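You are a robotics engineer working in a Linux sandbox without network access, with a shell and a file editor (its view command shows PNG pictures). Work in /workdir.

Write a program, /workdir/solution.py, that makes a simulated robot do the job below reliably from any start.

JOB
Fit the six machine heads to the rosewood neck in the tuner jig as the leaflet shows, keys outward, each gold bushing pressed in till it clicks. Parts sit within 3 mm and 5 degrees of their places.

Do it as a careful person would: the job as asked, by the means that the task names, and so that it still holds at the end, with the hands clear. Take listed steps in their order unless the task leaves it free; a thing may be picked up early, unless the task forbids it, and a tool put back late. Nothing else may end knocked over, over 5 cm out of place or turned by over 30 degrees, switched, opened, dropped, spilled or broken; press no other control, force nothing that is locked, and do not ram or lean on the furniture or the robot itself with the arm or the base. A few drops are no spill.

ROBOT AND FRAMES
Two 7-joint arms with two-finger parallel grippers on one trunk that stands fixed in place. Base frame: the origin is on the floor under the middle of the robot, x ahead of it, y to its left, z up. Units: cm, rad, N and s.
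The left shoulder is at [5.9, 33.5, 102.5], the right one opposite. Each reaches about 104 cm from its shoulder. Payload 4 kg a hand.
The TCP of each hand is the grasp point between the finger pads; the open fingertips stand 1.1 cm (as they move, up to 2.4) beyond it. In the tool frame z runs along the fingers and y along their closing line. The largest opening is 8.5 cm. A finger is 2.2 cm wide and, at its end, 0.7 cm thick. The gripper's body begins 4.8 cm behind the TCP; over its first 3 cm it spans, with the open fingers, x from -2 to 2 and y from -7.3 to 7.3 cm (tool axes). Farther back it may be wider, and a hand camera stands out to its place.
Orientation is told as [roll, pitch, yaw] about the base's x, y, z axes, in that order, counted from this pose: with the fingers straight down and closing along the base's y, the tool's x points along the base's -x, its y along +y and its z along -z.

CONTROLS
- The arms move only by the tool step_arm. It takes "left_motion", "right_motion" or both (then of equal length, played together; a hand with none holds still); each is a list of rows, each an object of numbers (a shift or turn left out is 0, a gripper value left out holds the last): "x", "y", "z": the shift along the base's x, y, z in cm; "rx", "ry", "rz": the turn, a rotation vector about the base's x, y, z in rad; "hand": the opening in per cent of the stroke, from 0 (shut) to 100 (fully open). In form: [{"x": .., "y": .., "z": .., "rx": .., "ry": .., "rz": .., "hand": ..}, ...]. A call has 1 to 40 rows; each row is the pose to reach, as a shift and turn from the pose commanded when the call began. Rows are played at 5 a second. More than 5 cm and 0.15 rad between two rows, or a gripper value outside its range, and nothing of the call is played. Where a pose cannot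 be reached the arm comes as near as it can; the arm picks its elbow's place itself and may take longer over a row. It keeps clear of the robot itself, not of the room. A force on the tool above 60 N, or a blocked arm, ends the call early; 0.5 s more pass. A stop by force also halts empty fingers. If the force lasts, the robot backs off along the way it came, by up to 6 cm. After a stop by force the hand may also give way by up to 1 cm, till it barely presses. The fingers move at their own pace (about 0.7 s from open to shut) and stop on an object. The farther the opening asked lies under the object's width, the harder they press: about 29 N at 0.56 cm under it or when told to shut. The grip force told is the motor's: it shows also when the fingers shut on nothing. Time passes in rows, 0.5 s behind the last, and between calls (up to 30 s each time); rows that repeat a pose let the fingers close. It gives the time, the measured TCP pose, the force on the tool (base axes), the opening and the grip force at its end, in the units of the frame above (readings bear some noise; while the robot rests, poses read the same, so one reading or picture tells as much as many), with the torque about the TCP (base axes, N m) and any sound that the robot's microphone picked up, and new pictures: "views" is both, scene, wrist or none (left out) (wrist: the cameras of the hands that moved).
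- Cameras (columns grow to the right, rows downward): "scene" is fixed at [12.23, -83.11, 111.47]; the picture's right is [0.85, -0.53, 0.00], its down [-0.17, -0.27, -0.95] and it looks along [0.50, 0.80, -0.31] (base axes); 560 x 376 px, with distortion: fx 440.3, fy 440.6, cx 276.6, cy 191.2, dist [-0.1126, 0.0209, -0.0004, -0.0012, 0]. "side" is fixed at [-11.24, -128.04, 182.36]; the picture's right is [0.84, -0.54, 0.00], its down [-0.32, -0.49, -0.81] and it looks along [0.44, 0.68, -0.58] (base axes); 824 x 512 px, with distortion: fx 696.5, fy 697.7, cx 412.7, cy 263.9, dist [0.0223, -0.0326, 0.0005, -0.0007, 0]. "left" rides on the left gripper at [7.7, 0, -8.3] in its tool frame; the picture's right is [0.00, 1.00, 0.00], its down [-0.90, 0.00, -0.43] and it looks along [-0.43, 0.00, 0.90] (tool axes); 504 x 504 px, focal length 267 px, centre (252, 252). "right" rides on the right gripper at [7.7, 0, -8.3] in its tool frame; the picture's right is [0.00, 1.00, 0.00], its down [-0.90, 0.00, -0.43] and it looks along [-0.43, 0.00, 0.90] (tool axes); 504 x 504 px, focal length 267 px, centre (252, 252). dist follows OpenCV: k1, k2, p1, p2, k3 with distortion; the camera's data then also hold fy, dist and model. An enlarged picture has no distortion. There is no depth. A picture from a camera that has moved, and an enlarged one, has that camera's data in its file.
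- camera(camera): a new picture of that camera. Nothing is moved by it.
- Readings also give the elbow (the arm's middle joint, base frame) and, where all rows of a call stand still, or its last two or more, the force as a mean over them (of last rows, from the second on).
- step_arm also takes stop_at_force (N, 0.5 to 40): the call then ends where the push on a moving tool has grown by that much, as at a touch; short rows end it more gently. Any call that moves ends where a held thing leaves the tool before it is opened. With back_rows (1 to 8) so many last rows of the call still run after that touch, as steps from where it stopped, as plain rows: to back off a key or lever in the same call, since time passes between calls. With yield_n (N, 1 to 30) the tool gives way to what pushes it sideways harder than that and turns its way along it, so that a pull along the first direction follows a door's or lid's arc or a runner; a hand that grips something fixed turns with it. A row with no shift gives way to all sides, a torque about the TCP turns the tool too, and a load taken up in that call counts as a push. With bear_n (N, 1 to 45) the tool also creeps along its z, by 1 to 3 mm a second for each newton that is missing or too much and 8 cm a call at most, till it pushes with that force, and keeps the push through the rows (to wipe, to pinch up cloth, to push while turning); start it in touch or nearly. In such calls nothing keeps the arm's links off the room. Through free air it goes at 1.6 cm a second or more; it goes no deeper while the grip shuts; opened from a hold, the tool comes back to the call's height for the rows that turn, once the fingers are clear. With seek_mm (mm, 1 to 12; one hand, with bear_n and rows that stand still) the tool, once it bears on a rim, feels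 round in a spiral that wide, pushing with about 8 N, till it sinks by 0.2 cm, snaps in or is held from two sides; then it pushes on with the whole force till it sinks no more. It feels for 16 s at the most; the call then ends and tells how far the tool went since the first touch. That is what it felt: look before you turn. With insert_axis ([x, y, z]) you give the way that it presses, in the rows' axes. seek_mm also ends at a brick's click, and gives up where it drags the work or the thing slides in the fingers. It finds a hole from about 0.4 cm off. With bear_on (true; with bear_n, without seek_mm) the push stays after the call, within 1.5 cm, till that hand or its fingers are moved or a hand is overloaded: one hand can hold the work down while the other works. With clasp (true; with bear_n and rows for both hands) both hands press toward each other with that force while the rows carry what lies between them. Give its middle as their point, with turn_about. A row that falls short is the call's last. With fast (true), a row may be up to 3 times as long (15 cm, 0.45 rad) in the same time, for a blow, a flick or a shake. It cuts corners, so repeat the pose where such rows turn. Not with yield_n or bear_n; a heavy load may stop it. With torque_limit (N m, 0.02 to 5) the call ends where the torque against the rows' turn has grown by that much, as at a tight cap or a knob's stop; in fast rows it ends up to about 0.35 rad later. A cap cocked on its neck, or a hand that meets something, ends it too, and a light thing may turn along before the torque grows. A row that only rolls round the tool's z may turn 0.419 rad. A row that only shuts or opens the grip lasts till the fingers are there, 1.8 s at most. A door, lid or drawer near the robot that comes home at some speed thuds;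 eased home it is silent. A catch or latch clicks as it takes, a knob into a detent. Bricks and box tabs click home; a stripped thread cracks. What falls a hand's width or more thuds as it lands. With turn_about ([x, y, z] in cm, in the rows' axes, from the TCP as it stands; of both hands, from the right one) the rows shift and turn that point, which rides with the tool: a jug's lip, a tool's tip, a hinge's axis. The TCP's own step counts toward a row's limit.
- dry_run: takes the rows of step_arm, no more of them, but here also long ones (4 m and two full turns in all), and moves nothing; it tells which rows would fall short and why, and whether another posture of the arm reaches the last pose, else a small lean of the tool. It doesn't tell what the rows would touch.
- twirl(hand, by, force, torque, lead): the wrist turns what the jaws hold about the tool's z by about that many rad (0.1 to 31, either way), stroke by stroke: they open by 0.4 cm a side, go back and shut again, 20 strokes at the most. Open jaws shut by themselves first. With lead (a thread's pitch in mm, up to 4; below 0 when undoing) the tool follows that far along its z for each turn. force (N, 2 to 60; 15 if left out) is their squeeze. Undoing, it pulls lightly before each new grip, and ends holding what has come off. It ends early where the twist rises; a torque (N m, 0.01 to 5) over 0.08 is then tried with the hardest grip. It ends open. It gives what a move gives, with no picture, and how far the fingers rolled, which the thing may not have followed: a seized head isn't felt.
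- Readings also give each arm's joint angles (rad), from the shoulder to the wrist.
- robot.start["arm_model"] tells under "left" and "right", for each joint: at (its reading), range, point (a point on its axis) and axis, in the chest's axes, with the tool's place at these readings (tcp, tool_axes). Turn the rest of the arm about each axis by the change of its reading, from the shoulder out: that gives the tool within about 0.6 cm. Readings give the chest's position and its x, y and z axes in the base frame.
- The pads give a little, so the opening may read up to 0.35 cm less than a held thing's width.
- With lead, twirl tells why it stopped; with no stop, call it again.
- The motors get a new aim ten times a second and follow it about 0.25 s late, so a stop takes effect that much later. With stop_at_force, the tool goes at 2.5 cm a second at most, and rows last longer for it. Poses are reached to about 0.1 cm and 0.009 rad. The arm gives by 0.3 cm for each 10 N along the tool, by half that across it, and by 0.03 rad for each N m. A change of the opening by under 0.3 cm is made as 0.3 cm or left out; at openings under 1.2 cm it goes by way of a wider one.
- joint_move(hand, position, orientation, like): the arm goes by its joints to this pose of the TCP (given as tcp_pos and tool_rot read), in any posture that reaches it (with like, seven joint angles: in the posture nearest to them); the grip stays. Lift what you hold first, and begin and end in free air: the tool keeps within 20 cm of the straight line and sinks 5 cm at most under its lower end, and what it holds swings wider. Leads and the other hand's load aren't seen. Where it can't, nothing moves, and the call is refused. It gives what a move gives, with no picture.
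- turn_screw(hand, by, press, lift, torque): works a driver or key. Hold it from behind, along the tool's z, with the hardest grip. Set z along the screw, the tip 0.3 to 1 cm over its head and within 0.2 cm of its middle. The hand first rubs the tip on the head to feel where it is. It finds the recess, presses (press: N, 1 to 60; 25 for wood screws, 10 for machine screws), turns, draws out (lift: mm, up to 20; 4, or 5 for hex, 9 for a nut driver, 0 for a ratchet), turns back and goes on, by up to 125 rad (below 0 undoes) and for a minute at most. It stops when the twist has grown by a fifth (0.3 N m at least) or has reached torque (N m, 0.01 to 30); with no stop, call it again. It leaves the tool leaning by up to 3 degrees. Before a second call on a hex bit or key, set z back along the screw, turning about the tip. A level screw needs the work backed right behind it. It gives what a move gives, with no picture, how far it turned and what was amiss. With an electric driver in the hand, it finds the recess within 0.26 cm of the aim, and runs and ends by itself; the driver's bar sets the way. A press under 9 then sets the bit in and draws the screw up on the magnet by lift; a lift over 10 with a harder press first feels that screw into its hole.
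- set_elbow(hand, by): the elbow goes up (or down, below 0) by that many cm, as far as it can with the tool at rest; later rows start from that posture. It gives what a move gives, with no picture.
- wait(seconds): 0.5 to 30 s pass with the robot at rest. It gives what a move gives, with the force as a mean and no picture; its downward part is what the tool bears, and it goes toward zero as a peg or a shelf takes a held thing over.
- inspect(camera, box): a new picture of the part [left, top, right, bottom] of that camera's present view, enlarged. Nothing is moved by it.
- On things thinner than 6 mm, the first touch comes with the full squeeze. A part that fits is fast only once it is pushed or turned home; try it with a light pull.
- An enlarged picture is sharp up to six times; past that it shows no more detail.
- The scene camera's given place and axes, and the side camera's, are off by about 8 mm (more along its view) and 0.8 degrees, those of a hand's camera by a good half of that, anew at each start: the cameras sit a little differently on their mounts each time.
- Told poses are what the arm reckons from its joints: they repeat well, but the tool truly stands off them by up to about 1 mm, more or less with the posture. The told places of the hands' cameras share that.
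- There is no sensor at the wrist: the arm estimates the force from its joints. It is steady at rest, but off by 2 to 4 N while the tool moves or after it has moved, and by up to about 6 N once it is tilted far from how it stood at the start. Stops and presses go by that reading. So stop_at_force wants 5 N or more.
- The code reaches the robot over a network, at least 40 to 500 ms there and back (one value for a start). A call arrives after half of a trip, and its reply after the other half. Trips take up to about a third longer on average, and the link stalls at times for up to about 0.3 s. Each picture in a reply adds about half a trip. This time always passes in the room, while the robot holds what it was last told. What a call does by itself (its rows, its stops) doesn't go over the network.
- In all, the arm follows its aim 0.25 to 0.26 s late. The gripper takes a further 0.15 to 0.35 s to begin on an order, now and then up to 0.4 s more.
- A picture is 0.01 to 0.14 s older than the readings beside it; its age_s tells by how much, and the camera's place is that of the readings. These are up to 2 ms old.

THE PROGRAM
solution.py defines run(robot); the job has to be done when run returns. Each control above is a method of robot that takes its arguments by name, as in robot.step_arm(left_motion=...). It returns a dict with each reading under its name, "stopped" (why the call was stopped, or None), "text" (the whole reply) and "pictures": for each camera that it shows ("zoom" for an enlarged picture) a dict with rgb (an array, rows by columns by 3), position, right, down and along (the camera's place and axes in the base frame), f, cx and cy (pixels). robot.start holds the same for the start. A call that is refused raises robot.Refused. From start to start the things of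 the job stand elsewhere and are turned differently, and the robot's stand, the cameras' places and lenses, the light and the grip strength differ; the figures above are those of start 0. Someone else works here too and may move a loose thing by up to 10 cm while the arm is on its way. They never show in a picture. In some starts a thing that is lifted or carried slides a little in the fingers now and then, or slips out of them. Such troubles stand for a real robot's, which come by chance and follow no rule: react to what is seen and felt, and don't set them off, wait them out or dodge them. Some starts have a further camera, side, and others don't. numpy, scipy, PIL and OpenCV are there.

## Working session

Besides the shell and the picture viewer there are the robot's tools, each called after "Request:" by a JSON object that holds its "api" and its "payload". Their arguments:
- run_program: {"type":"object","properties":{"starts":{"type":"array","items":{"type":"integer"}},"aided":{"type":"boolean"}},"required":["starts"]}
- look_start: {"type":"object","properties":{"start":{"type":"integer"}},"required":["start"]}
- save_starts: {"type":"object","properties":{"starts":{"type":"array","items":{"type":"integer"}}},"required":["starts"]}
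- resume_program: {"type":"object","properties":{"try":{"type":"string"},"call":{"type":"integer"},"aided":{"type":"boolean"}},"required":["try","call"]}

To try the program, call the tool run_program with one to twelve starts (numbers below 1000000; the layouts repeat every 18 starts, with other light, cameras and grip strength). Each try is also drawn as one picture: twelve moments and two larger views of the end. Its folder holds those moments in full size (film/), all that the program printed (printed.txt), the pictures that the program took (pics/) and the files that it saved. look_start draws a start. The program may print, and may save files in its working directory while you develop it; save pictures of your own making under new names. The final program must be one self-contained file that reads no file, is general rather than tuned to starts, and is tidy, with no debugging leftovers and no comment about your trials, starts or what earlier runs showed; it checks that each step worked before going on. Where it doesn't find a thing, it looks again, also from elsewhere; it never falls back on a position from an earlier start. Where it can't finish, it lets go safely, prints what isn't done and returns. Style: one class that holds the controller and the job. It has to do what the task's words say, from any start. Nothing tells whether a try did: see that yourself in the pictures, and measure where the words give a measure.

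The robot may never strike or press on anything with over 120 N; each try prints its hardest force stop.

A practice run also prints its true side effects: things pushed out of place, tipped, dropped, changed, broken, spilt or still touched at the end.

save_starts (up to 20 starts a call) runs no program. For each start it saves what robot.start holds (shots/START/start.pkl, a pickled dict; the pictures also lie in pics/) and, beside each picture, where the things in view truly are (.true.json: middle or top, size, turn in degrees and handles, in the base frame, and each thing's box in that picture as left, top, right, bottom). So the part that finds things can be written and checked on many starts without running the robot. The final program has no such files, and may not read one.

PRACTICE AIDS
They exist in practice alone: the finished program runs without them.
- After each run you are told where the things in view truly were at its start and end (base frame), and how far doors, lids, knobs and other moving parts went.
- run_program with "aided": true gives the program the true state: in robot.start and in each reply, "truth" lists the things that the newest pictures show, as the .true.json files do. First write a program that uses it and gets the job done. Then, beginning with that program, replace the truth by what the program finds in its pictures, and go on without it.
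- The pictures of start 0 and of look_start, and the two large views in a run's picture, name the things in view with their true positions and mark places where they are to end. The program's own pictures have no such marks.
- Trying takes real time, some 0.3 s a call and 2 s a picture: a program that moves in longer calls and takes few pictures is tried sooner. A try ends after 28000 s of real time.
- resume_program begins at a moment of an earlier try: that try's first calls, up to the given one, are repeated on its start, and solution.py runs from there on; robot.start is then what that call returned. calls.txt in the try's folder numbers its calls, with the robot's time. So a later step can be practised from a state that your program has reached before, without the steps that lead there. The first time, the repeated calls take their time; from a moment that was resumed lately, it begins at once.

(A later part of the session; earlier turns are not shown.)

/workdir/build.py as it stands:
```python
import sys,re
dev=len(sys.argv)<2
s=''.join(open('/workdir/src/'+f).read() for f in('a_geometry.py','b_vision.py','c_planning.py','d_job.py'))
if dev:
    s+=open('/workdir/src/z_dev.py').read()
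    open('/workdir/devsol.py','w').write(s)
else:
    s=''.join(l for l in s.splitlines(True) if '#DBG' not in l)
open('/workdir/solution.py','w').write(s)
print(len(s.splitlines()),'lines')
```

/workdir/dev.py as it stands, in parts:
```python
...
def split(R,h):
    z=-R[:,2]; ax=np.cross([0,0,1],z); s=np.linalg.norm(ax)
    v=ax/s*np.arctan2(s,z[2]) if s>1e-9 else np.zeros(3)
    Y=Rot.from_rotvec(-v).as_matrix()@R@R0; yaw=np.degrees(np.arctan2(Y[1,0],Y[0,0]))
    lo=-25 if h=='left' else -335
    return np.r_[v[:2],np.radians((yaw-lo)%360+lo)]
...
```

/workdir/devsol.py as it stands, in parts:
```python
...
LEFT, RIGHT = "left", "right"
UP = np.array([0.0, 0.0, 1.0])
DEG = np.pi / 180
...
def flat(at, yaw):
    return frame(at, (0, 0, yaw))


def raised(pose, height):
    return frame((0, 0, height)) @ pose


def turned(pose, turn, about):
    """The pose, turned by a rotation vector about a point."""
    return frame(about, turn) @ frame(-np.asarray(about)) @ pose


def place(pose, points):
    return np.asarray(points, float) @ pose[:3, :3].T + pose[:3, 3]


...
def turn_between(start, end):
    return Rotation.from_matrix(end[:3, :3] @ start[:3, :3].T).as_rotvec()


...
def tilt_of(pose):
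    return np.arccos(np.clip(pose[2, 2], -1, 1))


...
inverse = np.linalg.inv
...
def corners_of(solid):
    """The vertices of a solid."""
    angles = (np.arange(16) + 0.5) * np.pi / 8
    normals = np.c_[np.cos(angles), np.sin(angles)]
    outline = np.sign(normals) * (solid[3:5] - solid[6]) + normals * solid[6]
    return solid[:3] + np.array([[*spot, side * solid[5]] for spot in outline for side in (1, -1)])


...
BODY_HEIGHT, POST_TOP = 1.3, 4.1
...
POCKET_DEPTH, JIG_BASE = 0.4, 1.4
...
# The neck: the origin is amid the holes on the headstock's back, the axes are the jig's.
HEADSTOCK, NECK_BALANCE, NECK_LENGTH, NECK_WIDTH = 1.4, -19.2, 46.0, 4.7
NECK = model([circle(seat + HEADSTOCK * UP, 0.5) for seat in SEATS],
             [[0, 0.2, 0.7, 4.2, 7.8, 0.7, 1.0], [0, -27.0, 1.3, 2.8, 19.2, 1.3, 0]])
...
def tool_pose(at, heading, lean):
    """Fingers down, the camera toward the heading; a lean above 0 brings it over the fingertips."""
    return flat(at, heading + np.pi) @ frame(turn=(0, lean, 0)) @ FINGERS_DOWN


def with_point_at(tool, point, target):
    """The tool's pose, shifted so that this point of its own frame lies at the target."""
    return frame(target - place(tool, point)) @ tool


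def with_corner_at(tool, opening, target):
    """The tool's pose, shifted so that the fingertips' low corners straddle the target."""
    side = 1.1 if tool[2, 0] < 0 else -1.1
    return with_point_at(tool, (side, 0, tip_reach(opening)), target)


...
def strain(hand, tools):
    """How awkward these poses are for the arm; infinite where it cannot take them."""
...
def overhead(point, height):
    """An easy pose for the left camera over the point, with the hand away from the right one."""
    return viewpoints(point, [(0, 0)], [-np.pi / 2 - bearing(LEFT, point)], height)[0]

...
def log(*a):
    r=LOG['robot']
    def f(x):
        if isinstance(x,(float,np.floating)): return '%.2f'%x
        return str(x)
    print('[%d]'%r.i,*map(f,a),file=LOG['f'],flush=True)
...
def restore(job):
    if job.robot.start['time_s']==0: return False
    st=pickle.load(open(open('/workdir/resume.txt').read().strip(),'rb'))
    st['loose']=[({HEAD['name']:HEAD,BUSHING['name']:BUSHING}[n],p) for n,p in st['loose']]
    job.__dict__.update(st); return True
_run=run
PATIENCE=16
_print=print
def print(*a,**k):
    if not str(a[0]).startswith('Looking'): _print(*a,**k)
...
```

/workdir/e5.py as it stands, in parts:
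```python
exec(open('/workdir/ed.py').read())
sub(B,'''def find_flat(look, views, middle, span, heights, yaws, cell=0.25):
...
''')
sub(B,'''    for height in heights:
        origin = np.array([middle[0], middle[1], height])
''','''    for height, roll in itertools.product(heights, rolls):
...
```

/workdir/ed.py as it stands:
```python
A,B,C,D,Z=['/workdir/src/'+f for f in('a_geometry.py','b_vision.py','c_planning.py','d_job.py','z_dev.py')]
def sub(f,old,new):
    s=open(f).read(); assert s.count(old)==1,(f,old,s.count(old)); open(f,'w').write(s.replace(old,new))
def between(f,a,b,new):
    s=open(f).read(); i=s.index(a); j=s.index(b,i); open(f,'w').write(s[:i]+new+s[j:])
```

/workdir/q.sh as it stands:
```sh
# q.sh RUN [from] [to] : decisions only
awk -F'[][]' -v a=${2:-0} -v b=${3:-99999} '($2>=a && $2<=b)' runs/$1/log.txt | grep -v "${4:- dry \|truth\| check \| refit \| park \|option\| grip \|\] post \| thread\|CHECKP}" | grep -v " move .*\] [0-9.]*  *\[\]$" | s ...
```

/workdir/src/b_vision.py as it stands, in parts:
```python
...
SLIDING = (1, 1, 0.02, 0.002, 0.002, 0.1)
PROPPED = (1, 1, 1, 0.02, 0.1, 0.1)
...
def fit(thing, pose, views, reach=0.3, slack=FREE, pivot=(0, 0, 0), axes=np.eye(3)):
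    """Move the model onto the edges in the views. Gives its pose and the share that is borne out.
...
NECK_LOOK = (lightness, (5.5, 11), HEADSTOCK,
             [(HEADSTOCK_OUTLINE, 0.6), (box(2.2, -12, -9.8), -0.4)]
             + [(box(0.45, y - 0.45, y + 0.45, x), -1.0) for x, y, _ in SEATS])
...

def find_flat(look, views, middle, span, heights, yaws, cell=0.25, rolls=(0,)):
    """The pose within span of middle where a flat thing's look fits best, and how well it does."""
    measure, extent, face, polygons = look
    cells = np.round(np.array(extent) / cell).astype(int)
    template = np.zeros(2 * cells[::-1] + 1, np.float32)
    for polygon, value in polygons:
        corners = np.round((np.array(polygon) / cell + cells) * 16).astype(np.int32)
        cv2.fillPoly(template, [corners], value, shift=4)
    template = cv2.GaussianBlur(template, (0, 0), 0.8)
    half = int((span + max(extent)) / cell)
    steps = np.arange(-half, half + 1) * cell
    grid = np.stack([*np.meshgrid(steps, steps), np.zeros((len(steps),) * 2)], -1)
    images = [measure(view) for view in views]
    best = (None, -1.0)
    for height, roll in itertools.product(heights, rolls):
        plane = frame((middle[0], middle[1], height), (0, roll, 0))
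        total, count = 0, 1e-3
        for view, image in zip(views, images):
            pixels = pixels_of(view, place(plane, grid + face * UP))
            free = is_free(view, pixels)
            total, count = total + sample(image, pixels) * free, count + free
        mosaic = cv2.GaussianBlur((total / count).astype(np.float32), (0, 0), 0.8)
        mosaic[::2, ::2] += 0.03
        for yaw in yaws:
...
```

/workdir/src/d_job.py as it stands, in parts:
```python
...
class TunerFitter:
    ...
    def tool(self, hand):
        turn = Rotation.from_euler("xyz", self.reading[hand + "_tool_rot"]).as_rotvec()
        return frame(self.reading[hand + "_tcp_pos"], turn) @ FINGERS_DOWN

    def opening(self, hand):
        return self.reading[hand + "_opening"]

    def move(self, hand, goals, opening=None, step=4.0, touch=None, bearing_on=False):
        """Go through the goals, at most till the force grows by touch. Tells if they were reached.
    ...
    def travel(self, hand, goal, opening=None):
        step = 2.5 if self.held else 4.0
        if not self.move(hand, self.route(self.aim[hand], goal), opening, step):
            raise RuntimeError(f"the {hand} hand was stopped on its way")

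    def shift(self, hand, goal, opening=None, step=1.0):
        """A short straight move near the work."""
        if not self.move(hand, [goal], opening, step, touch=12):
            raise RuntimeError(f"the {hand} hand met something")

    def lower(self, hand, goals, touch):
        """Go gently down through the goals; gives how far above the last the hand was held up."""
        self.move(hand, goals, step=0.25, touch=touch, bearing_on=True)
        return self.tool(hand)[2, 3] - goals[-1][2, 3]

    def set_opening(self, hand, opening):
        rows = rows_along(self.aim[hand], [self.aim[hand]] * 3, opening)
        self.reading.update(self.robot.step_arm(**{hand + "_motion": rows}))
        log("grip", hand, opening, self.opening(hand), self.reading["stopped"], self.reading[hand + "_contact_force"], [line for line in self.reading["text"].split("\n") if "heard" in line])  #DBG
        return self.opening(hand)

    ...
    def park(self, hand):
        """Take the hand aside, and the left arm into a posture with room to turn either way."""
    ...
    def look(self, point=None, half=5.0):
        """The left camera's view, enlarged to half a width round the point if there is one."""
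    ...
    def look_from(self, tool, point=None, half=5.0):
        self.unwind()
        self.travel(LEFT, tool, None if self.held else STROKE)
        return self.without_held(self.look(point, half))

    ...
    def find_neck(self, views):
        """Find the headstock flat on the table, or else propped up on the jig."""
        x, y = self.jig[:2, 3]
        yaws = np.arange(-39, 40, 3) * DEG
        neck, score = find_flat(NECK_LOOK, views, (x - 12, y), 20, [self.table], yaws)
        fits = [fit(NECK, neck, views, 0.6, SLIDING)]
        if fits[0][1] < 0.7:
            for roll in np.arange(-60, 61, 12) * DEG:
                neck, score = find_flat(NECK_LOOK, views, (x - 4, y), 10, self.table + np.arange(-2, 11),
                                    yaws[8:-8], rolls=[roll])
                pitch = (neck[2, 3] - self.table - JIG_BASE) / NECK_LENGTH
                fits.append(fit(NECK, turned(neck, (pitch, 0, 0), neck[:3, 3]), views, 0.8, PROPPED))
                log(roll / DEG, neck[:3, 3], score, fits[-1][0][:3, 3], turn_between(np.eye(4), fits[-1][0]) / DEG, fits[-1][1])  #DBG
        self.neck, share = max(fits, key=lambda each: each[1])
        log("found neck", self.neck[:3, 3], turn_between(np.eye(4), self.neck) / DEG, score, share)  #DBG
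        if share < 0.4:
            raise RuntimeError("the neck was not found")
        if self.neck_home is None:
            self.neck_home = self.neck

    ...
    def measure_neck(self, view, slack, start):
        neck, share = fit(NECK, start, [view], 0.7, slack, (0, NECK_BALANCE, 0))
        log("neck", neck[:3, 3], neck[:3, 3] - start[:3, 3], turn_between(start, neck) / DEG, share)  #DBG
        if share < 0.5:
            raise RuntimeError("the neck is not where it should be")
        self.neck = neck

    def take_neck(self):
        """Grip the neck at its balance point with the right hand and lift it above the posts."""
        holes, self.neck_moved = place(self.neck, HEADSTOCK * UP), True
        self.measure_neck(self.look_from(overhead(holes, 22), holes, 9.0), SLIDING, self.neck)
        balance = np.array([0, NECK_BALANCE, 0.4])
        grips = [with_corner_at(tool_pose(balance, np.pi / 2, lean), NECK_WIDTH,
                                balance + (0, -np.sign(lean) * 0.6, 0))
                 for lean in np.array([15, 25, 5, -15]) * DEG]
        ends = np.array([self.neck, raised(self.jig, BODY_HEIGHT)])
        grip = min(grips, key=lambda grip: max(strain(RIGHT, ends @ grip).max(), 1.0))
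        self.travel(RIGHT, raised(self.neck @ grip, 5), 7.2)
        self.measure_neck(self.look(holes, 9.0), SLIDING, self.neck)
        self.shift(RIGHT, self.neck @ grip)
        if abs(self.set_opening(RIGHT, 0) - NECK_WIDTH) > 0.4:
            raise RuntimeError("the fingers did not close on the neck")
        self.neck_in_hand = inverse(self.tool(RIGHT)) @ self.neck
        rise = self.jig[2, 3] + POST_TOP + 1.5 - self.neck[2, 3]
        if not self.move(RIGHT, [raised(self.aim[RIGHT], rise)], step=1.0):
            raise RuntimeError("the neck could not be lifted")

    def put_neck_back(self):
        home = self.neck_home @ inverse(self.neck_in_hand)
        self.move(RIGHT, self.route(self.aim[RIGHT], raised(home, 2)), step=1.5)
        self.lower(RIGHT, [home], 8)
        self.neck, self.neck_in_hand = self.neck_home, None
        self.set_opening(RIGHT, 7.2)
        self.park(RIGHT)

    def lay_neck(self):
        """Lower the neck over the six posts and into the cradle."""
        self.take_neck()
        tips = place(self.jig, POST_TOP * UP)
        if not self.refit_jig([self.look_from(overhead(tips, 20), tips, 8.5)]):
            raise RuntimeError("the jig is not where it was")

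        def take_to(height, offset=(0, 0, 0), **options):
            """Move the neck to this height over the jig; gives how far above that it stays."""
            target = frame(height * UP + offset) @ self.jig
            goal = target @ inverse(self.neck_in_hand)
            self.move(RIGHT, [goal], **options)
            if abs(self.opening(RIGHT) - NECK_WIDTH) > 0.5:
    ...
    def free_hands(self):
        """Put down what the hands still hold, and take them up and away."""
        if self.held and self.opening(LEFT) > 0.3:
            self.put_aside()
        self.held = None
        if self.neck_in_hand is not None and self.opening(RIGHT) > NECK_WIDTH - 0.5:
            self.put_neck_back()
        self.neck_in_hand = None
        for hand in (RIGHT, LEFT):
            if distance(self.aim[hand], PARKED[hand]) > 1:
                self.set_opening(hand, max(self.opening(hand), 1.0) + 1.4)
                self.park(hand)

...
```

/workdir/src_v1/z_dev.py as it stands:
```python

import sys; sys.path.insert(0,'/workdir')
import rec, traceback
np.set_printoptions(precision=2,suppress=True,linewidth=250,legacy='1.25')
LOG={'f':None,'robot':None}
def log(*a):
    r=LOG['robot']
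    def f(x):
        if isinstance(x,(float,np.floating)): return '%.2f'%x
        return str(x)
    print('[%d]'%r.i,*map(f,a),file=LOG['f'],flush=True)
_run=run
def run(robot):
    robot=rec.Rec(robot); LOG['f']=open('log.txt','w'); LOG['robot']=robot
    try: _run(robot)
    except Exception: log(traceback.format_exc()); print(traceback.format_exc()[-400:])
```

```bash
cd /workdir && cat > e6.py <<'EOF'
exec(open('/workdir/ed.py').read())
between(D,'        neck, score = find_flat(NECK_LOOK, views, (x - 12','        if self.neck_home is None','''        neck, _ = find_flat(NECK_LOOK, views, (x - 12, y), 20, [self.table], yaws)
        fits = [fit(NECK, neck, views, 0.6, SLIDING)]
        if fits[0][1] < 0.7:
            levels = self.table + np.arange(-2, 11)
            for roll in np.arange(-60, 61, 12) * DEG:
                neck, _ = find_flat(NECK_LOOK, views, (x - 4, y), 10, levels, yaws[8:-8], roll=roll)
                pitch = (neck[2, 3] - self.table - JIG_BASE) / NECK_LENGTH
                neck = turned(neck, (pitch, 0, 0), neck[:3, 3])
                fits.append(fit(NECK, neck, views, 0.8, PROPPED))
        self.neck, share = max(fits, key=lambda each: each[1])
        log("found neck", self.neck[:3, 3], turn_between(np.eye(4), self.neck) / DEG, share)  #DBG
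        if share < 0.5:
            raise RuntimeError("the neck was not found")
''')
sub(B,"cell=0.25, rolls=(0,)):","cell=0.25, roll=0.0):")
sub(B,"    for height, roll in itertools.product(heights, rolls):\n","    for height in heights:\n")
between(D,'    def take_neck(self):','    def lay_neck(','''    def take_neck(self):
        """Grip the neck at its balance point with the right hand and lift it above the posts.

        However the neck lies, it is gripped from above, as if it lay level.
        """
        holes, self.neck_moved = place(self.neck, HEADSTOCK * UP), True
        self.measure_neck(self.look_from(overhead(holes, 22), holes, 9.0), SLIDING, self.neck)

        def as_if_level():
            along = self.neck[:3, 1]
            level = flat((0, 0, 0), np.arctan2(-along[0], along[1]))
            return with_point_at(level, NECK_BALANCE, place(self.neck, NECK_BALANCE))

        grips = [with_corner_at(tool_pose(NECK_BALANCE, np.pi / 2, lean), NECK_WIDTH,
                                NECK_BALANCE - (0, np.sign(lean) * 0.6, 0.9))
                 for lean in np.array([15, 25, 5, -15]) * DEG]
        ends = np.array([as_if_level(), raised(self.jig, BODY_HEIGHT)])
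        grip = min(grips, key=lambda grip: max(strain(RIGHT, ends @ grip).max(), 1.0))
        self.travel(RIGHT, raised(as_if_level() @ grip, 5), 7.8)
        self.measure_neck(self.look(holes, 9.0), SLIDING, self.neck)
        self.shift(RIGHT, as_if_level() @ grip)
        if self.set_opening(RIGHT, 0) < NECK_WIDTH / 2:
            raise RuntimeError("the fingers did not close on the neck")
        self.neck_in_hand = inverse(self.tool(RIGHT)) @ as_if_level()
        low_edge = place(self.neck, corners_of(NECK["solids"][0]))[:, 2].min()
        rise = max(self.jig[2, 3] + POST_TOP + 1.5 - low_edge, 4.0 * (tilt_of(self.neck) > 2 * DEG))
        if not self.move(RIGHT, [raised(self.aim[RIGHT], rise)], step=1.0):
            raise RuntimeError("the neck could not be lifted")

    def put_neck_back(self):
        """Carry the neck level to where it lay at first, and lower it till it touches."""
        home = self.neck_home @ inverse(self.neck_in_hand)
        above = raised(home, max(self.aim[RIGHT][2, 3] - home[2, 3], 4))
        if not self.move(RIGHT, [above, raised(home, 4)], step=1.5):
            raise RuntimeError("the neck could not be carried back")
        self.lower(RIGHT, [home], 8)
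        self.neck, self.neck_in_hand = self.neck_home, None
        self.set_opening(RIGHT, 7.8)
        self.park(RIGHT)

''')
sub(D,"fit(NECK, start, [view], 0.7, slack, (0, NECK_BALANCE, 0))","fit(NECK, start, [view], 0.7, slack, NECK_BALANCE)")
sub(A,"HEADSTOCK, NECK_BALANCE, NECK_LENGTH, NECK_WIDTH = 1.4, -19.2, 46.0, 4.7","HEADSTOCK, NECK_LENGTH, NECK_WIDTH = 1.4, 46.0, 4.7\nNECK_BALANCE = np.array([0, -19.2, 1.3])")
sub(D,"self.opening(RIGHT) > NECK_WIDTH - 0.5:","self.opening(RIGHT) > NECK_WIDTH / 2:")
between(Z,'    job.__dict__.update(st)','_run=run','''    job.__dict__.update(st)
    if 'trouble' in open('/workdir/resume.txt').read():
        job.reading=dict(job.robot.start); job.aim={h:job.tool(h) for h in(LEFT,RIGHT)}; job.neck_moved=not job.neck_laid; return False
    return True
''')
sub(Z,"read().strip(),'rb')","read().split()[0],'rb')")
sub(Z,"PATIENCE=16","PATIENCE=8")
EOF
python3 e6.py && python3 build.py && echo "/workdir/runs/021_start6/state_0.pkl trouble" > resume.txt; sed -n 1,3p runs/021_start6/calls.txt; grep -n "joint_move" runs/021_start6/calls.txt | head -8
```

```text
1780 lines
1 2.2 s joint_move
2 11.1 s joint_move
3 14.7 s step_arm
1:1 2.2 s joint_move
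2:2 11.1 s joint_move
207:207 314.1 s joint_move
210:210 322.5 s joint_move
227:227 346.0 s joint_move
246:246 370.5 s joint_move
265:265 396.9 s joint_move
282:282 419.0 s joint_move
```

Request:
{"api": "resume_program", "payload": {"try": "021_start6", "call": 210, "aided": true}}

```text
start 6: the program ran to its end; ended at 612 s after 195 calls; force stops 0; side effects: none; picture: runs/022_start6/film.png
truly, at the start (base frame, cm): tuner jig middle [73.0, -21.5, 76.0], turned -90.0 degrees; rosewood neck middle [58.6, -22.8, 75.3], turned -90.0 degrees; machine head middle [57.5, 26.6, 76.9], turned -86.0 degrees; machine head middle [57.5, 20.6, 76.9], turned -86.0 degrees; machine head middle [50.0, 10.9, 75.0], turned 60.0 degrees; machine head middle [66.0, 26.4, 76.9], turned -93.0 degrees; machine head middle [72.5, 19.9, 76.9], turned -3.0 degrees; machine head middle [58.2, 14.4, 76.9], turned 97.0 degrees; gold bushing middle [68.7, 22.6, 75.6], turned -153.0 degrees; gold bushing middle [58.7, 9.7, 74.7], turned 0.0 degrees; gold bushing middle [76.3, 17.2, 75.6], turned -14.0 degrees; gold bushing middle [77.7, 28.7, 75.6], turned 19.0 degrees; gold bushing middle [83.0, 19.7, 75.6], turned 164.0 degrees; gold bushing middle [81.0, 14.5, 75.6], turned 180.0 degrees; tuner board middle [68.5, 20.5, 74.9], turned -90.0 degrees; grey t-shirt middle [66.5, 45.6, 78.1], its own corners (two of the hem, then the upper outer ends) [[52.9, 50.0, 74.2], [66.5, 47.4, 74.1], [57.9, 37.9, 74.3], [59.5, 53.4, 74.1]], the middle of its top edge [80.4, 44.7, 74.9], 13% lying open
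truly, at the end (base frame, cm): tuner jig middle [73.0, -21.5, 76.0], turned -90.0 degrees; rosewood neck middle [73.0, -22.4, 78.0], turned -90.0 degrees; machine head middle [77.0, -3.3, 77.4], turned -91.0 degrees; machine head middle [69.0, 0.8, 77.4], turned 90.0 degrees; machine head middle [69.0, -7.2, 77.4], turned 90.0 degrees; machine head middle [77.0, 0.7, 77.4], turned -90.0 degrees; machine head middle [76.9, -7.3, 77.4], turned -90.0 degrees; machine head middle [69.0, -3.2, 77.4], turned 90.0 degrees; gold bushing middle [68.7, 22.6, 75.6], turned -153.0 degrees; gold bushing middle [58.7, 9.7, 74.7], turned 0.0 degrees; gold bushing middle [76.3, 17.2, 75.6], turned -14.0 degrees; gold bushing middle [77.7, 28.7, 75.6], turned 19.0 degrees; gold bushing middle [83.0, 19.7, 75.6], turned 164.0 degrees; gold bushing middle [81.0, 14.5, 75.6], turned 180.0 degrees; tuner board middle [68.5, 20.5, 74.9], turned -90.0 degrees; machine head leaflet middle [102.9, -12.1, 87.3], turned -94.0 degrees
self.attempt(self.next_step)
                            ~~~~~~~~~~~~^^^^^^^^^^^^^^^^
  File "solution.py", line 1691, in attempt
    step()
    ~~~~^^
  File "solution.py", line 1675, in next_step
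    checkpoint(self)  #DBG
    ~~~~~~~~~~^^^^^^
  File "solution.py", line 1780, in checkpoint
    if job.neck_laid: raise KeyError('laid')
                      ^^^^^^^^^^^^^^^^^^^^^^
KeyError: 'laid'
```

```bash
cd /workdir; bash q.sh 022_start6 0 9999 " dry \|truth\| check \| refit \| park \|option\|\] post \| thread\|CHECKP\|bushings\| grip left\|neck off\| held \[\|hover\|\] neck" | head -70
```

```text
[14] found neck [70.84 -3.24 78.9 ] [ 0.63 44.7 3.24] 0.93
[20] grip right 0 4.13 None [1.2, -0.2, 2.7] []
[21] move right [ 72.55 -22.49 85.88] [ 0.04 -0.05 0.05] [ 0. -0.15 -0.14] [0.0, -1.3, 0.6] 0.00 the held thing left the tool (my own drop) []
[21] TROUBLE the neck could not be lifted 
[22] grip right 2.40 2.35 None [0.1, -1.4, 0.6] []
[41] found neck [70.99 -3.25 78.87] [ 1.37 37.97 1.71] 0.93
[47] grip right 0 4.27 None [0.8, 0.0, 0.0] []
[50] move right [ 58.65 -23. 76.79] [-0.02 -0.07 1.58] [-0. 0.06 -0.15] [-0.5, -0.5, -1.6] 4.27 stopped in row 13 (right hand): the force on the tool changed by as much a
[51] grip right 7.80 7.85 None [-0.2, 0.4, 0.4] []
[73] found neck [57.51 -3.73 73.95] [ 0.01 -0. 0.6 ] 0.93
[85] grip right 0 4.56 None [-1.6, 0.9, -0.1] []
[89] move right [ 73.06 -22.6 83.72] [ 0.01 -0.04 -0.01] [ 0.31 -0.22 0.06] [0.0, 1.2, 0.7] 0.00 the held thing left the tool (my own drop) []
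[89] TROUBLE the neck has left the fingers 
[90] grip right 2.40 2.45 None [0.2, 1.2, 0.8] []
[109] found neck [73.05 -3.25 76.68] [ 0.39 -0.3 0.17] 0.91
[115] grip right 0 4.56 None [-1.4, 0.4, 1.3] []
[116] move right [ 73.07 -22.58 83.64] [-0.04 -0.08 0.03] [0.04 0.12 0.08] [0.2, -0.1, 0.8] 0.00 the held thing left the tool (my own drop) []
[116] TROUBLE the neck could not be lifted 
[117] grip right 2.40 2.35 None [0.1, -0.1, 0.8] []
[136] found neck [72.96 -3.26 76.66] [0.52 0.55 0.18] 0.92
[142] grip right 0 4.56 None [0.2, 0.9, 0.6] []
[146] grip right 7.80 7.85 None [-1.4, -0.2, 0.2] []
[168] found neck [58.55 -3.64 73.94] [ 0. -0. 0.26] 0.94
[180] grip right 0 4.56 None [0.0, -0.2, 0.2] []
[192] grip right 7.20 7.25 None [-0.3, -0.5, 0.2] []
[195] Traceback (most recent call last):
```

```bash
cd /workdir && sed -i 's/^STRESS=.*/STRESS=[0.0,0.0,0]/; s/^PATIENCE=8/PATIENCE=12/; s/raise KeyError(.laid.)/job.finished=True; raise RuntimeError("dev stop")/' src/z_dev.py && python3 build.py; grep "heads \[\|TROUBLE\|CHECKP" runs/016_start8/log.txt | sed 's/  */ /g; s/array//g' | cut -c1-200 | awk 'NR>30 && NR<50'; echo;  grep "heads \[\|TROUBLE\|CHECKP" runs/016_start14/log.txt | sed 's/  */ /g; s/array//g' | cut -c1-200 | awk 'NR>18 && NR<32'
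```

```text
1780 lines
[419] CHECKPOINT [1, 2] False []
[426] TROUBLE there is no way to grip a machine head
[449] heads [(([67. , 13.1, 75.9]), 63, 0.79), (([74.7, -7.7, 76.2]), 109, 0.79), (([75.2, 14.1, 74.9]), 88, 0.74), (([66.4, 15.8, 75.3]), 90, 0.72)]
[449] CHECKPOINT [1, 2] False []
[474] CHECKPOINT [1, 2, 5] False []
[480] TROUBLE there is no way to grip a machine head
[503] heads [(([74.7, -7.7, 76.3]), 105, 0.8), (([75.3, 14.1, 74.9]), 85, 0.73), (([66.4, 15.9, 75.3]), 87, 0.69)]
[503] CHECKPOINT [1, 2, 5] False []
[521] TROUBLE no machine head was found that can be gripped
[544] heads [(([74.6, -7.6, 76.3]), 106, 0.77), (([75.3, 14.1, 74.9]), 90, 0.71), (([66.4, 15.8, 75.3]), 88, 0.7)]
[544] CHECKPOINT [1, 2, 5] False []
[562] TROUBLE no machine head was found that can be gripped
[585] heads [(([74.6, -7.6, 76.2]), 109, 0.78), (([75.2, 14.1, 74.9]), 87, 0.72), (([66.4, 15.9, 75.3]), 88, 0.71)]
[585] CHECKPOINT [1, 2, 5] False []
[604] TROUBLE no machine head was found that can be gripped
[627] heads [(([74.7, -7.7, 76.3]), 106, 0.78), (([75.3, 14.1, 74.9]), 87, 0.73), (([66.4, 15.9, 75.3]), 87, 0.69)]
[627] CHECKPOINT [1, 2, 5] False []
[645] TROUBLE no machine head was found that can be gripped
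[668] heads [(([74.7, -7.6, 76.3]), 111, 0.79), (([75.3, 14.1, 75. ]), 87, 0.71), (([66.4, 15.8, 75.3]), 88, 0.7)]

[296] heads [(([ 71.5, -18.7, 76.5]), 89, 0.69)]
[296] CHECKPOINT [0, 1, 2, 4, 5] False []
[309] TROUBLE the machine head sits badly in the fingers
[334] heads [(([66. , 17.1, 75.8]), 97, 0.7)]
[334] CHECKPOINT [0, 1, 2, 4, 5] False []
[346] TROUBLE the left hand was stopped on its way
[369] heads [(([71.2, -9.1, 76.7]), 109, 0.6)]
[369] CHECKPOINT [0, 1, 2, 4, 5] False []
[375] TROUBLE no machine head was found that can be gripped
[398] heads [(([ 67.1, -22.4, 75.9]), 161, 0.67)]
[398] CHECKPOINT [0, 1, 2, 4, 5] False []
[404] TROUBLE no machine head was found that can be gripped
[427] heads [(([71.5, -8.7, 76.4]), 106, 0.58)]
```

```bash
cd /workdir && echo "/workdir/runs/016_start8/state_503.pkl" > resume.txt
```

```text
(no output)
```

Request:
{"api": "resume_program", "payload": {"try": "016_start8", "call": 503, "aided": true}}

```text
start 8: the program ran to its end; ended at 1273 s after 191 calls; force stops 0; side effects: none; picture: runs/023_start8/film.png
truly, at the start (base frame, cm): tuner jig middle [73.0, -16.5, 76.0], turned -90.0 degrees; rosewood neck middle [55.5, -17.2, 75.3], turned -93.0 degrees; machine head middle [57.5, 31.6, 76.9], turned -86.0 degrees; machine head middle [52.8, 23.4, 76.9], turned 99.0 degrees; machine head middle [57.5, 19.5, 76.9], turned -90.0 degrees; machine head middle [66.0, 31.4, 76.9], turned -93.0 degrees; machine head middle [66.0, 25.3, 76.9], turned -96.0 degrees; machine head middle [68.0, 18.1, 76.9], turned -42.0 degrees; gold bushing middle [74.9, 16.1, 75.6], turned 159.0 degrees; gold bushing middle [73.3, 27.4, 75.6], turned -17.0 degrees; gold bushing middle [58.2, 27.9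, 75.6], turned 164.0 degrees; gold bushing middle [81.0, 31.5, 75.6], turned -180.0 degrees; gold bushing middle [74.7, 33.3, 75.6], turned -168.0 degrees; gold bushing middle [81.5, 21.7, 75.6], turned 174.0 degrees; tuner board middle [68.5, 25.5, 74.9], turned -90.0 degrees; grey t-shirt middle [66.5, 50.6, 78.1], its own corners (two of the hem, then the upper outer ends) [[52.9, 55.0, 74.2], [66.5, 52.4, 74.1], [57.9, 42.9, 74.3], [59.5, 58.5, 74.1]], the middle of its top edge [80.4, 49.7, 74.9], 13% lying open
truly, at the end (base frame, cm): tuner jig middle [73.0, -16.5, 76.0], turned -90.0 degrees; rosewood neck middle [73.1, -17.3, 78.0], turned -90.0 degrees; machine head middle [69.0, 1.8, 77.4], turned 90.0 degrees; machine head middle [69.0, 5.8, 77.4], turned 89.0 degrees; machine head middle [69.1, -2.2, 77.4], turned 91.0 degrees; machine head middle [77.0, 5.8, 77.4], turned -91.0 degrees; machine head middle [77.0, 1.8, 77.4], turned -90.0 degrees; machine head middle [77.0, -2.2, 77.4], turned -90.0 degrees; gold bushing middle [75.4, 14.8, 74.7], turned -109.0 degrees; gold bushing middle [73.3, 27.4, 75.6], turned -17.0 degrees; gold bushing middle [58.2, 27.9, 75.6], turned 164.0 degrees; gold bushing middle [81.0, 31.5, 75.6], turned 180.0 degrees; gold bushing middle [74.7, 33.3, 75.6], turned -168.0 degrees; gold bushing middle [81.5, 21.7, 75.6], turned 174.0 degrees; tuner board middle [68.5, 25.5, 74.9], turned -90.0 degrees; grey t-shirt middle [66.5, 50.6, 78.1], its own corners (two of the hem, then the upper outer ends) [[52.9, 55.0, 74.2], [66.5, 52.4, 74.1], [57.9, 42.9, 74.3], [59.5, 58.5, 74.1]], the middle of its top edge [80.4, 49.7, 74.9], 13% lying open
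Done. Machine heads in their pockets: 6 of 6. Neck laid over the posts: yes. Bushings pressed in: 0 of 6. Hands clear: yes.
```

```bash
cd /workdir; bash q.sh 023_start8 0 9999 " dry \|truth\| check \| refit \| park \|option\|\] post \| thread\|bushings\| grip \|neck off\|\] neck" | head -70;  echo "/workdir/runs/016_start14/state_369.pkl trouble" > resume.txt
```

```text
[0] CHECKPOINT [1, 2, 5] False []
[6] examined machine head [74.21 -5.82 76.71] 106.43 -38.04 0.71
[6] pinch 1.28 [75.08 -7.96 78.69] -38.23 20.28 0.71
[9] hover [-0.09 -0.02 -0. ] 0.68
[15] CHECKPOINT [1, 2, 5] False []
[21] examined machine head [62.73 23.82 75.71] 91.21 22.26 0.65
[25] hover [-0.1 0.11 -0. ] 0.72
[30] held [ 0.01 -0. 2.37] [ 0. -0.01 0.02] [ 0.28 -0.01 0.25] 0.80
[32] seat 0 [ 0.01 -0.02 -0.04]
[33] held [ 0.01 -0.01 2.35] [0. 0.01 0. ] [ 0.08 -0. -0.18] 0.77
[33] seated [ 0.01 0.02 -0.05] [ 0.34 0.01 -0.35]
[35] CHECKPOINT [0, 1, 2, 5] False []
[41] examined machine head [73.61 13.13 74.78] 87.23 -12.69 0.67
[41] pinch 1.39 [77.68 13.32 78.21] -10.00 10.00 0.63
[44] hover [ 0.01 -0.06 -0. ] 0.86
[46] TROUBLE the fingers did not close on a machine head 
[69] found neck [56.64 1.82 73.8 ] [ 0. -0. -3.1] 0.94
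[69] heads [(array([74.9, 13.7, 75.5]), 47, 0.81), (array([66.4, 15.8, 75.4]), 91, 0.7)]
[69] CHECKPOINT [0, 1, 2, 5] False []
[75] examined machine head [73.4 13.02 74.49] 46.05 -8.47 0.78
[79] hover [-0.02 -0. -0. ] 0.80
[85] held [ 0.23 -0.01 2.1 ] [ 0.01 -0. -0.03] [ 0.12 -0.03 0.87] 0.84
[87] seat 0 [-0.02 -0. 0.03]
[88] held [ 0.25 -0.02 2.14] [ 0.01 -0.03 -0.03] [-0.15 -0.02 -0.26] 0.86
[88] seated [-0.02 -0.02 -0. ] [0.08 0.19 0.03]
[90] CHECKPOINT [0, 1, 2, 3, 5] False []
[96] examined machine head [67.41 14.32 75.03] 88.59 177.82 0.69
[96] pinch 0.59 [65.33 15.73 78.16] -10.00 0.00 0.66
[99] hover [0.03 0.02 0. ] 0.76
[105] CHECKPOINT [0, 1, 2, 3, 5] False []
[111] examined machine head [66.79 20.38 75.52] 94.43 -179.51 0.70
[115] hover [-0.01 0.01 0. ] 0.52
[119] held [ 0.65 -0. 2. ] [-0.02 0.04 0.17] [-0.96 -7.01 0.02] 0.63
[122] CHECKPOINT [0, 1, 2, 3, 5] False []
[129] examined machine head [66.91 20.36 75.83] 90.76 170.94 0.69
[133] hover [-0.21 -0.02 -0. ] 0.67
[137] held [-0.42 -0. 2.15] [ 0. -0.03 -0.01] [-0.13 -0.01 3.4 ] 0.69
[140] CHECKPOINT [0, 1, 2, 3, 5] False []
[147] examined machine head [67.14 21.85 74.79] 1.27 179.58 0.81
[151] hover [-0.1 -0.03 0. ] 0.91
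[156] held [ 0.3 -0.01 1.37] [ 0.01 0.03 -0.01] [ 0.18 -0.02 -0.52] 0.86
[158] seat 0 [ 0.02 -0.01 -0.02]
[159] held [ 0.29 -0.01 1.37] [0. 0.01 0. ] [-0.26 -0.01 0.05] 0.81
[159] seated [ 0.01 -0.01 -0.02] [-0.23 0.12 -0.14]
[161] CHECKPOINT [0, 1, 2, 3, 4, 5] False []
[188] CHECKPOINT [0, 1, 2, 3, 4, 5] True []
[188] TROUBLE dev stop 
```

Request:
{"api": "resume_program", "payload": {"try": "016_start14", "call": 369, "aided": true}}

```text
start 14: the program ran to its end; ended at 825 s after 135 calls; force stops 0; side effects: none; picture: runs/024_start14/film.png
truly, at the start (base frame, cm): tuner jig middle [73.0, -21.5, 76.0], turned -90.0 degrees; rosewood neck middle [55.5, -21.5, 75.3], turned -92.0 degrees; machine head middle [54.8, 26.6, 76.9], turned -3.0 degrees; machine head middle [57.5, 20.6, 76.9], turned -86.0 degrees; machine head middle [57.5, 14.5, 76.9], turned -90.0 degrees; machine head middle [70.2, 26.7, 76.9], turned -134.0 degrees; machine head middle [68.5, 17.7, 76.9], turned -53.0 degrees; machine head middle [60.0, 9.0, 76.0], turned -95.0 degrees; gold bushing middle [76.0, 26.5, 75.6], turned 180.0 degrees; gold bushing middle [63.3, 23.6, 75.6], turned -63.0 degrees; gold bushing middle [76.7, 23.1, 75.6], turned 23.0 degrees; gold bushing middle [81.0, 26.5, 75.6], turned -180.0 degrees; gold bushing middle [80.9, 23.2, 75.6], turned 150.0 degrees; gold bushing middle [82.3, 12.8, 75.6], turned -52.0 degrees; tuner board middle [68.5, 20.5, 74.9], turned -90.0 degrees; grey t-shirt middle [66.5, 45.6, 78.1], its own corners (two of the hem, then the upper outer ends) [[52.9, 50.0, 74.2], [66.5, 47.4, 74.1], [57.9, 37.9, 74.3], [59.5, 53.5, 74.1]], the middle of its top edge [80.4, 44.7, 74.9], 13% lying open
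truly, at the end (base frame, cm): tuner jig middle [73.0, -21.5, 76.0], turned -90.0 degrees; rosewood neck middle [73.1, -22.4, 78.0], turned -90.0 degrees; machine head middle [69.1, -7.2, 77.4], turned 89.0 degrees; machine head middle [77.0, 0.8, 77.4], turned -89.0 degrees; machine head middle [77.0, -3.1, 77.4], turned -88.0 degrees; machine head middle [69.1, -3.2, 77.4], turned 90.0 degrees; machine head middle [77.0, -7.2, 77.4], turned -89.0 degrees; machine head middle [69.0, 0.8, 77.4], turned 90.0 degrees; gold bushing middle [76.0, 26.5, 75.6], turned 180.0 degrees; gold bushing middle [63.3, 23.6, 75.6], turned -63.0 degrees; gold bushing middle [76.7, 23.1, 75.6], turned 23.0 degrees; gold bushing middle [81.0, 26.5, 75.6], turned 180.0 degrees; gold bushing middle [80.9, 23.2, 75.6], turned 150.0 degrees; gold bushing middle [82.3, 12.8, 75.6], turned -52.0 degrees; grey t-shirt middle [66.5, 45.6, 78.1], its own corners (two of the hem, then the upper outer ends) [[52.9, 50.0, 74.2], [66.5, 47.4, 74.1], [57.9, 37.9, 74.3], [59.5, 53.5, 74.1]], the middle of its top edge [80.4, 44.7, 74.9], 13% lying open; tuner board middle [68.5, 20.5, 74.9], turned -90.0 degrees
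Done. Machine heads in their pockets: 6 of 6. Neck laid over the posts: yes. Bushings pressed in: 0 of 6. Hands clear: yes.
```

```bash
cd /workdir; bash q.sh 024_start14 0 9999 " dry \|truth\| check \| refit \| park \|option\|\] post \| thread\|bushings\| grip \|neck off\|\] neck" | head -70
```

```text
[17] found neck [56.02 -2.39 73.95] [ 0. -0.01 -1.56] 0.96
[17] heads [(array([ 67.1, -22.2, 76.4]), 149, 0.66)]
[37] found neck [56.03 -2.36 73.95] [ 0. -0. -1.52] 0.98
[37] heads [(array([ 55. , -12.4, 76.2]), 65, 0.61)]
[37] CHECKPOINT [0, 1, 2, 4, 5] False []
[43] examined machine head [ 56.72 -13.05 77.62] 162.74 29.87 0.41
[43] TROUBLE a machine head was not found where it was thought to be 
[66] found neck [56.03 -2.39 73.94] [ 0.01 -0.01 -1.53] 0.96
[66] heads [(array([71.2, -9.1, 76.8]), 108, 0.61)]
[66] CHECKPOINT [0, 1, 2, 4, 5] False []
[72] examined machine head [71.96 -7.87 76.77] 88.34 82.34 0.65
[76] hover [-0.05 -0.01 -0. ] 0.70
[81] held [0.27 0. 2.11] [-0.02 0.01 -0.07] [-0.26 -2.85 -0.04] 0.65
[84] CHECKPOINT [0, 1, 2, 4, 5] False []
[90] examined machine head [65.24 15.46 75.81] 87.53 -99.52 0.66
[93] hover [0.06 0.04 0. ] 0.60
[99] held [-0.23 0.01 1.91] [-0.06 0.01 0. ] [ 0.02 -0.28 -0.81] 0.81
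[101] seat 0 [ 0.07 -0.05 0.16]
[102] held [-0.28 0.01 1.9 ] [0.04 0. 0.03] [-0. 0.35 0.41] 0.86
[102] seated [ 0.1 -0.04 0.2 ] [0.08 0.22 0.4 ]
[104] CHECKPOINT [0, 1, 2, 3, 4, 5] False []
[132] CHECKPOINT [0, 1, 2, 3, 4, 5] True []
[132] TROUBLE dev stop 
```

```bash
cd /workdir && ls && wc -l src/*.py && cat build.py && cat src/z_dev.py
```

```text
__pycache__
bb.py
bb2.py
bb3.py
bb4.py
bb5.py
bd.py
build.py
collect.py
data.py
dev.py
devsol.py
e1.py
e2.py
e3.py
e4.py
e5.py
e6.py
ed.py
fallback_017.py
fv.py
hd.py
held.pkl
hl.py
ht.py
ht2.py
hv.py
lg.sh
mont.py
pics
pv.py
q.sh
rec.py
resume.txt
rp.py
runs
sh2.py
sh3.py
shots
show.py
sl.py
sm.py
solution.py
src
src_v1
src_v2
src_v3
src_v4
st.py
start0
surv_014.pkl
surv_015.pkl
surv_016.pkl
t1.py
t10.py
t11.py
t12.py
t13.py
t14.py
t15.py
t2.py
t3.py
t4.py
t5.py
t6.py
t7.py
t8.py
t9.py
vis.py
  318 src/a_geometry.py
  361 src/b_vision.py
  269 src/c_planning.py
  770 src/d_job.py
   62 src/z_dev.py
 1780 total
import sys,re
dev=len(sys.argv)<2
s=''.join(open('/workdir/src/'+f).read() for f in('a_geometry.py','b_vision.py','c_planning.py','d_job.py'))
if dev:
    s+=open('/workdir/src/z_dev.py').read()
    open('/workdir/devsol.py','w').write(s)
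else:
    s=''.join(l for l in s.splitlines(True) if '#DBG' not in l)
open('/workdir/solution.py','w').write(s)
print(len(s.splitlines()),'lines')

import sys,os,pickle; sys.path.insert(0,'/workdir')
import rec, traceback
np.set_printoptions(precision=2,suppress=True,linewidth=250,legacy='1.25')
LOG={'f':None,'robot':None}
def log(*a):
    r=LOG['robot']
    def f(x):
        if isinstance(x,(float,np.floating)): return '%.2f'%x
        return str(x)
    print('[%d]'%r.i,*map(f,a),file=LOG['f'],flush=True)
def truth(reply,point):
    if point is None or not reply.get('truth'): return
    near=[t for t in reply['truth'] if 'centre' in t and np.linalg.norm(np.array(t['centre'])-point)<3.2]
    if near: log('   truth',[(t['name'][:6],t['centre'],t.get('tilt'),t.get('turn',t.get('yaw'))) for t in near])
def checkpoint(job):
    if not isinstance(LOG['robot'],rec.Rec): return
    st={k:v for k,v in job.__dict__.items() if k!='robot'}
    st['reading']={k:v for k,v in st['reading'].items() if k!='pictures'}
    st['loose']=[(t['name'],p) for t,p in st['loose']]
    pickle.dump(st,open('state_%d.pkl'%LOG['robot'].i,'wb')); log('CHECKPOINT',sorted(job.seated),job.neck_laid,sorted(job.pressed))
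def restore(job):
    if job.robot.start['time_s']==0: return False
    st=pickle.load(open(open('/workdir/resume.txt').read().split()[0],'rb'))
    st['loose']=[({HEAD['name']:HEAD,BUSHING['name']:BUSHING}[n],p) for n,p in st['loose']]
    job.__dict__.update(st)
    if 'trouble' in open('/workdir/resume.txt').read():
        job.reading=dict(job.robot.start); job.aim={h:job.tool(h) for h in(LEFT,RIGHT)}; job.neck_moved=not job.neck_laid; return False
    return True
_run=run
PATIENCE=12
_print=print
def print(*a,**k):
    if not str(a[0]).startswith('Looking'): _print(*a,**k)
STRESS=[0.0,0.0,0]
class Dropper(rec.Rec):
    """practice only: my own drops, to try the recovery"""
    def step_arm(s,**kw):
        job=LOG.get('job'); call=rec.Rec.__getattr__(s,'step_arm')
        hand='left' if 'left_motion' in kw else 'right'; rows=kw[hand+'_motion']
        held=job and (job.held if hand=='left' else job.neck_in_hand is not None)
        if held and (len(rows)>6 or hand=='right') and 'stop_at_force' not in kw and s.drops<STRESS[2] and s.rng.random()<STRESS[hand=='right']*(hand=='left' or job.neck[0,3]>65 or abs(rows[-1]['x'])>5):
            k=int(s.rng.integers(1 if hand=='left' else max(len(rows)-4,0),len(rows))); s.drops+=1; rows=rows+rows[-1:]*4
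            rows=[dict(r) for r in rows[:k+5]]
            for r in rows[k:]: r['hand']=35 if hand=='left' else 85
            r=dict(call(**{hand+'_motion':rows})); r['stopped']='the held thing left the tool (my own drop)'; r[hand+'_opening']=0.0
            return r
        return call(**kw)
_init=TunerFitter.__init__
def init(s,robot): _init(s,robot); LOG['job']=s
TunerFitter.__init__=init
def run(robot):
    robot=Dropper(robot); robot.drops=0; robot.rng=np.random.default_rng(); LOG['f']=open('log.txt','w'); LOG['robot']=robot
    open('source.py','w').write(open('/workdir/devsol.py').read())
    try: _run(robot)
    except Exception: log(traceback.format_exc()); print(traceback.format_exc()[-400:])
STOP_AFTER_NECK=True
if STOP_AFTER_NECK:
    _cp=checkpoint
    def checkpoint(job):
        _cp(job)
        if job.neck_laid: job.finished=True; raise RuntimeError("dev stop")
```

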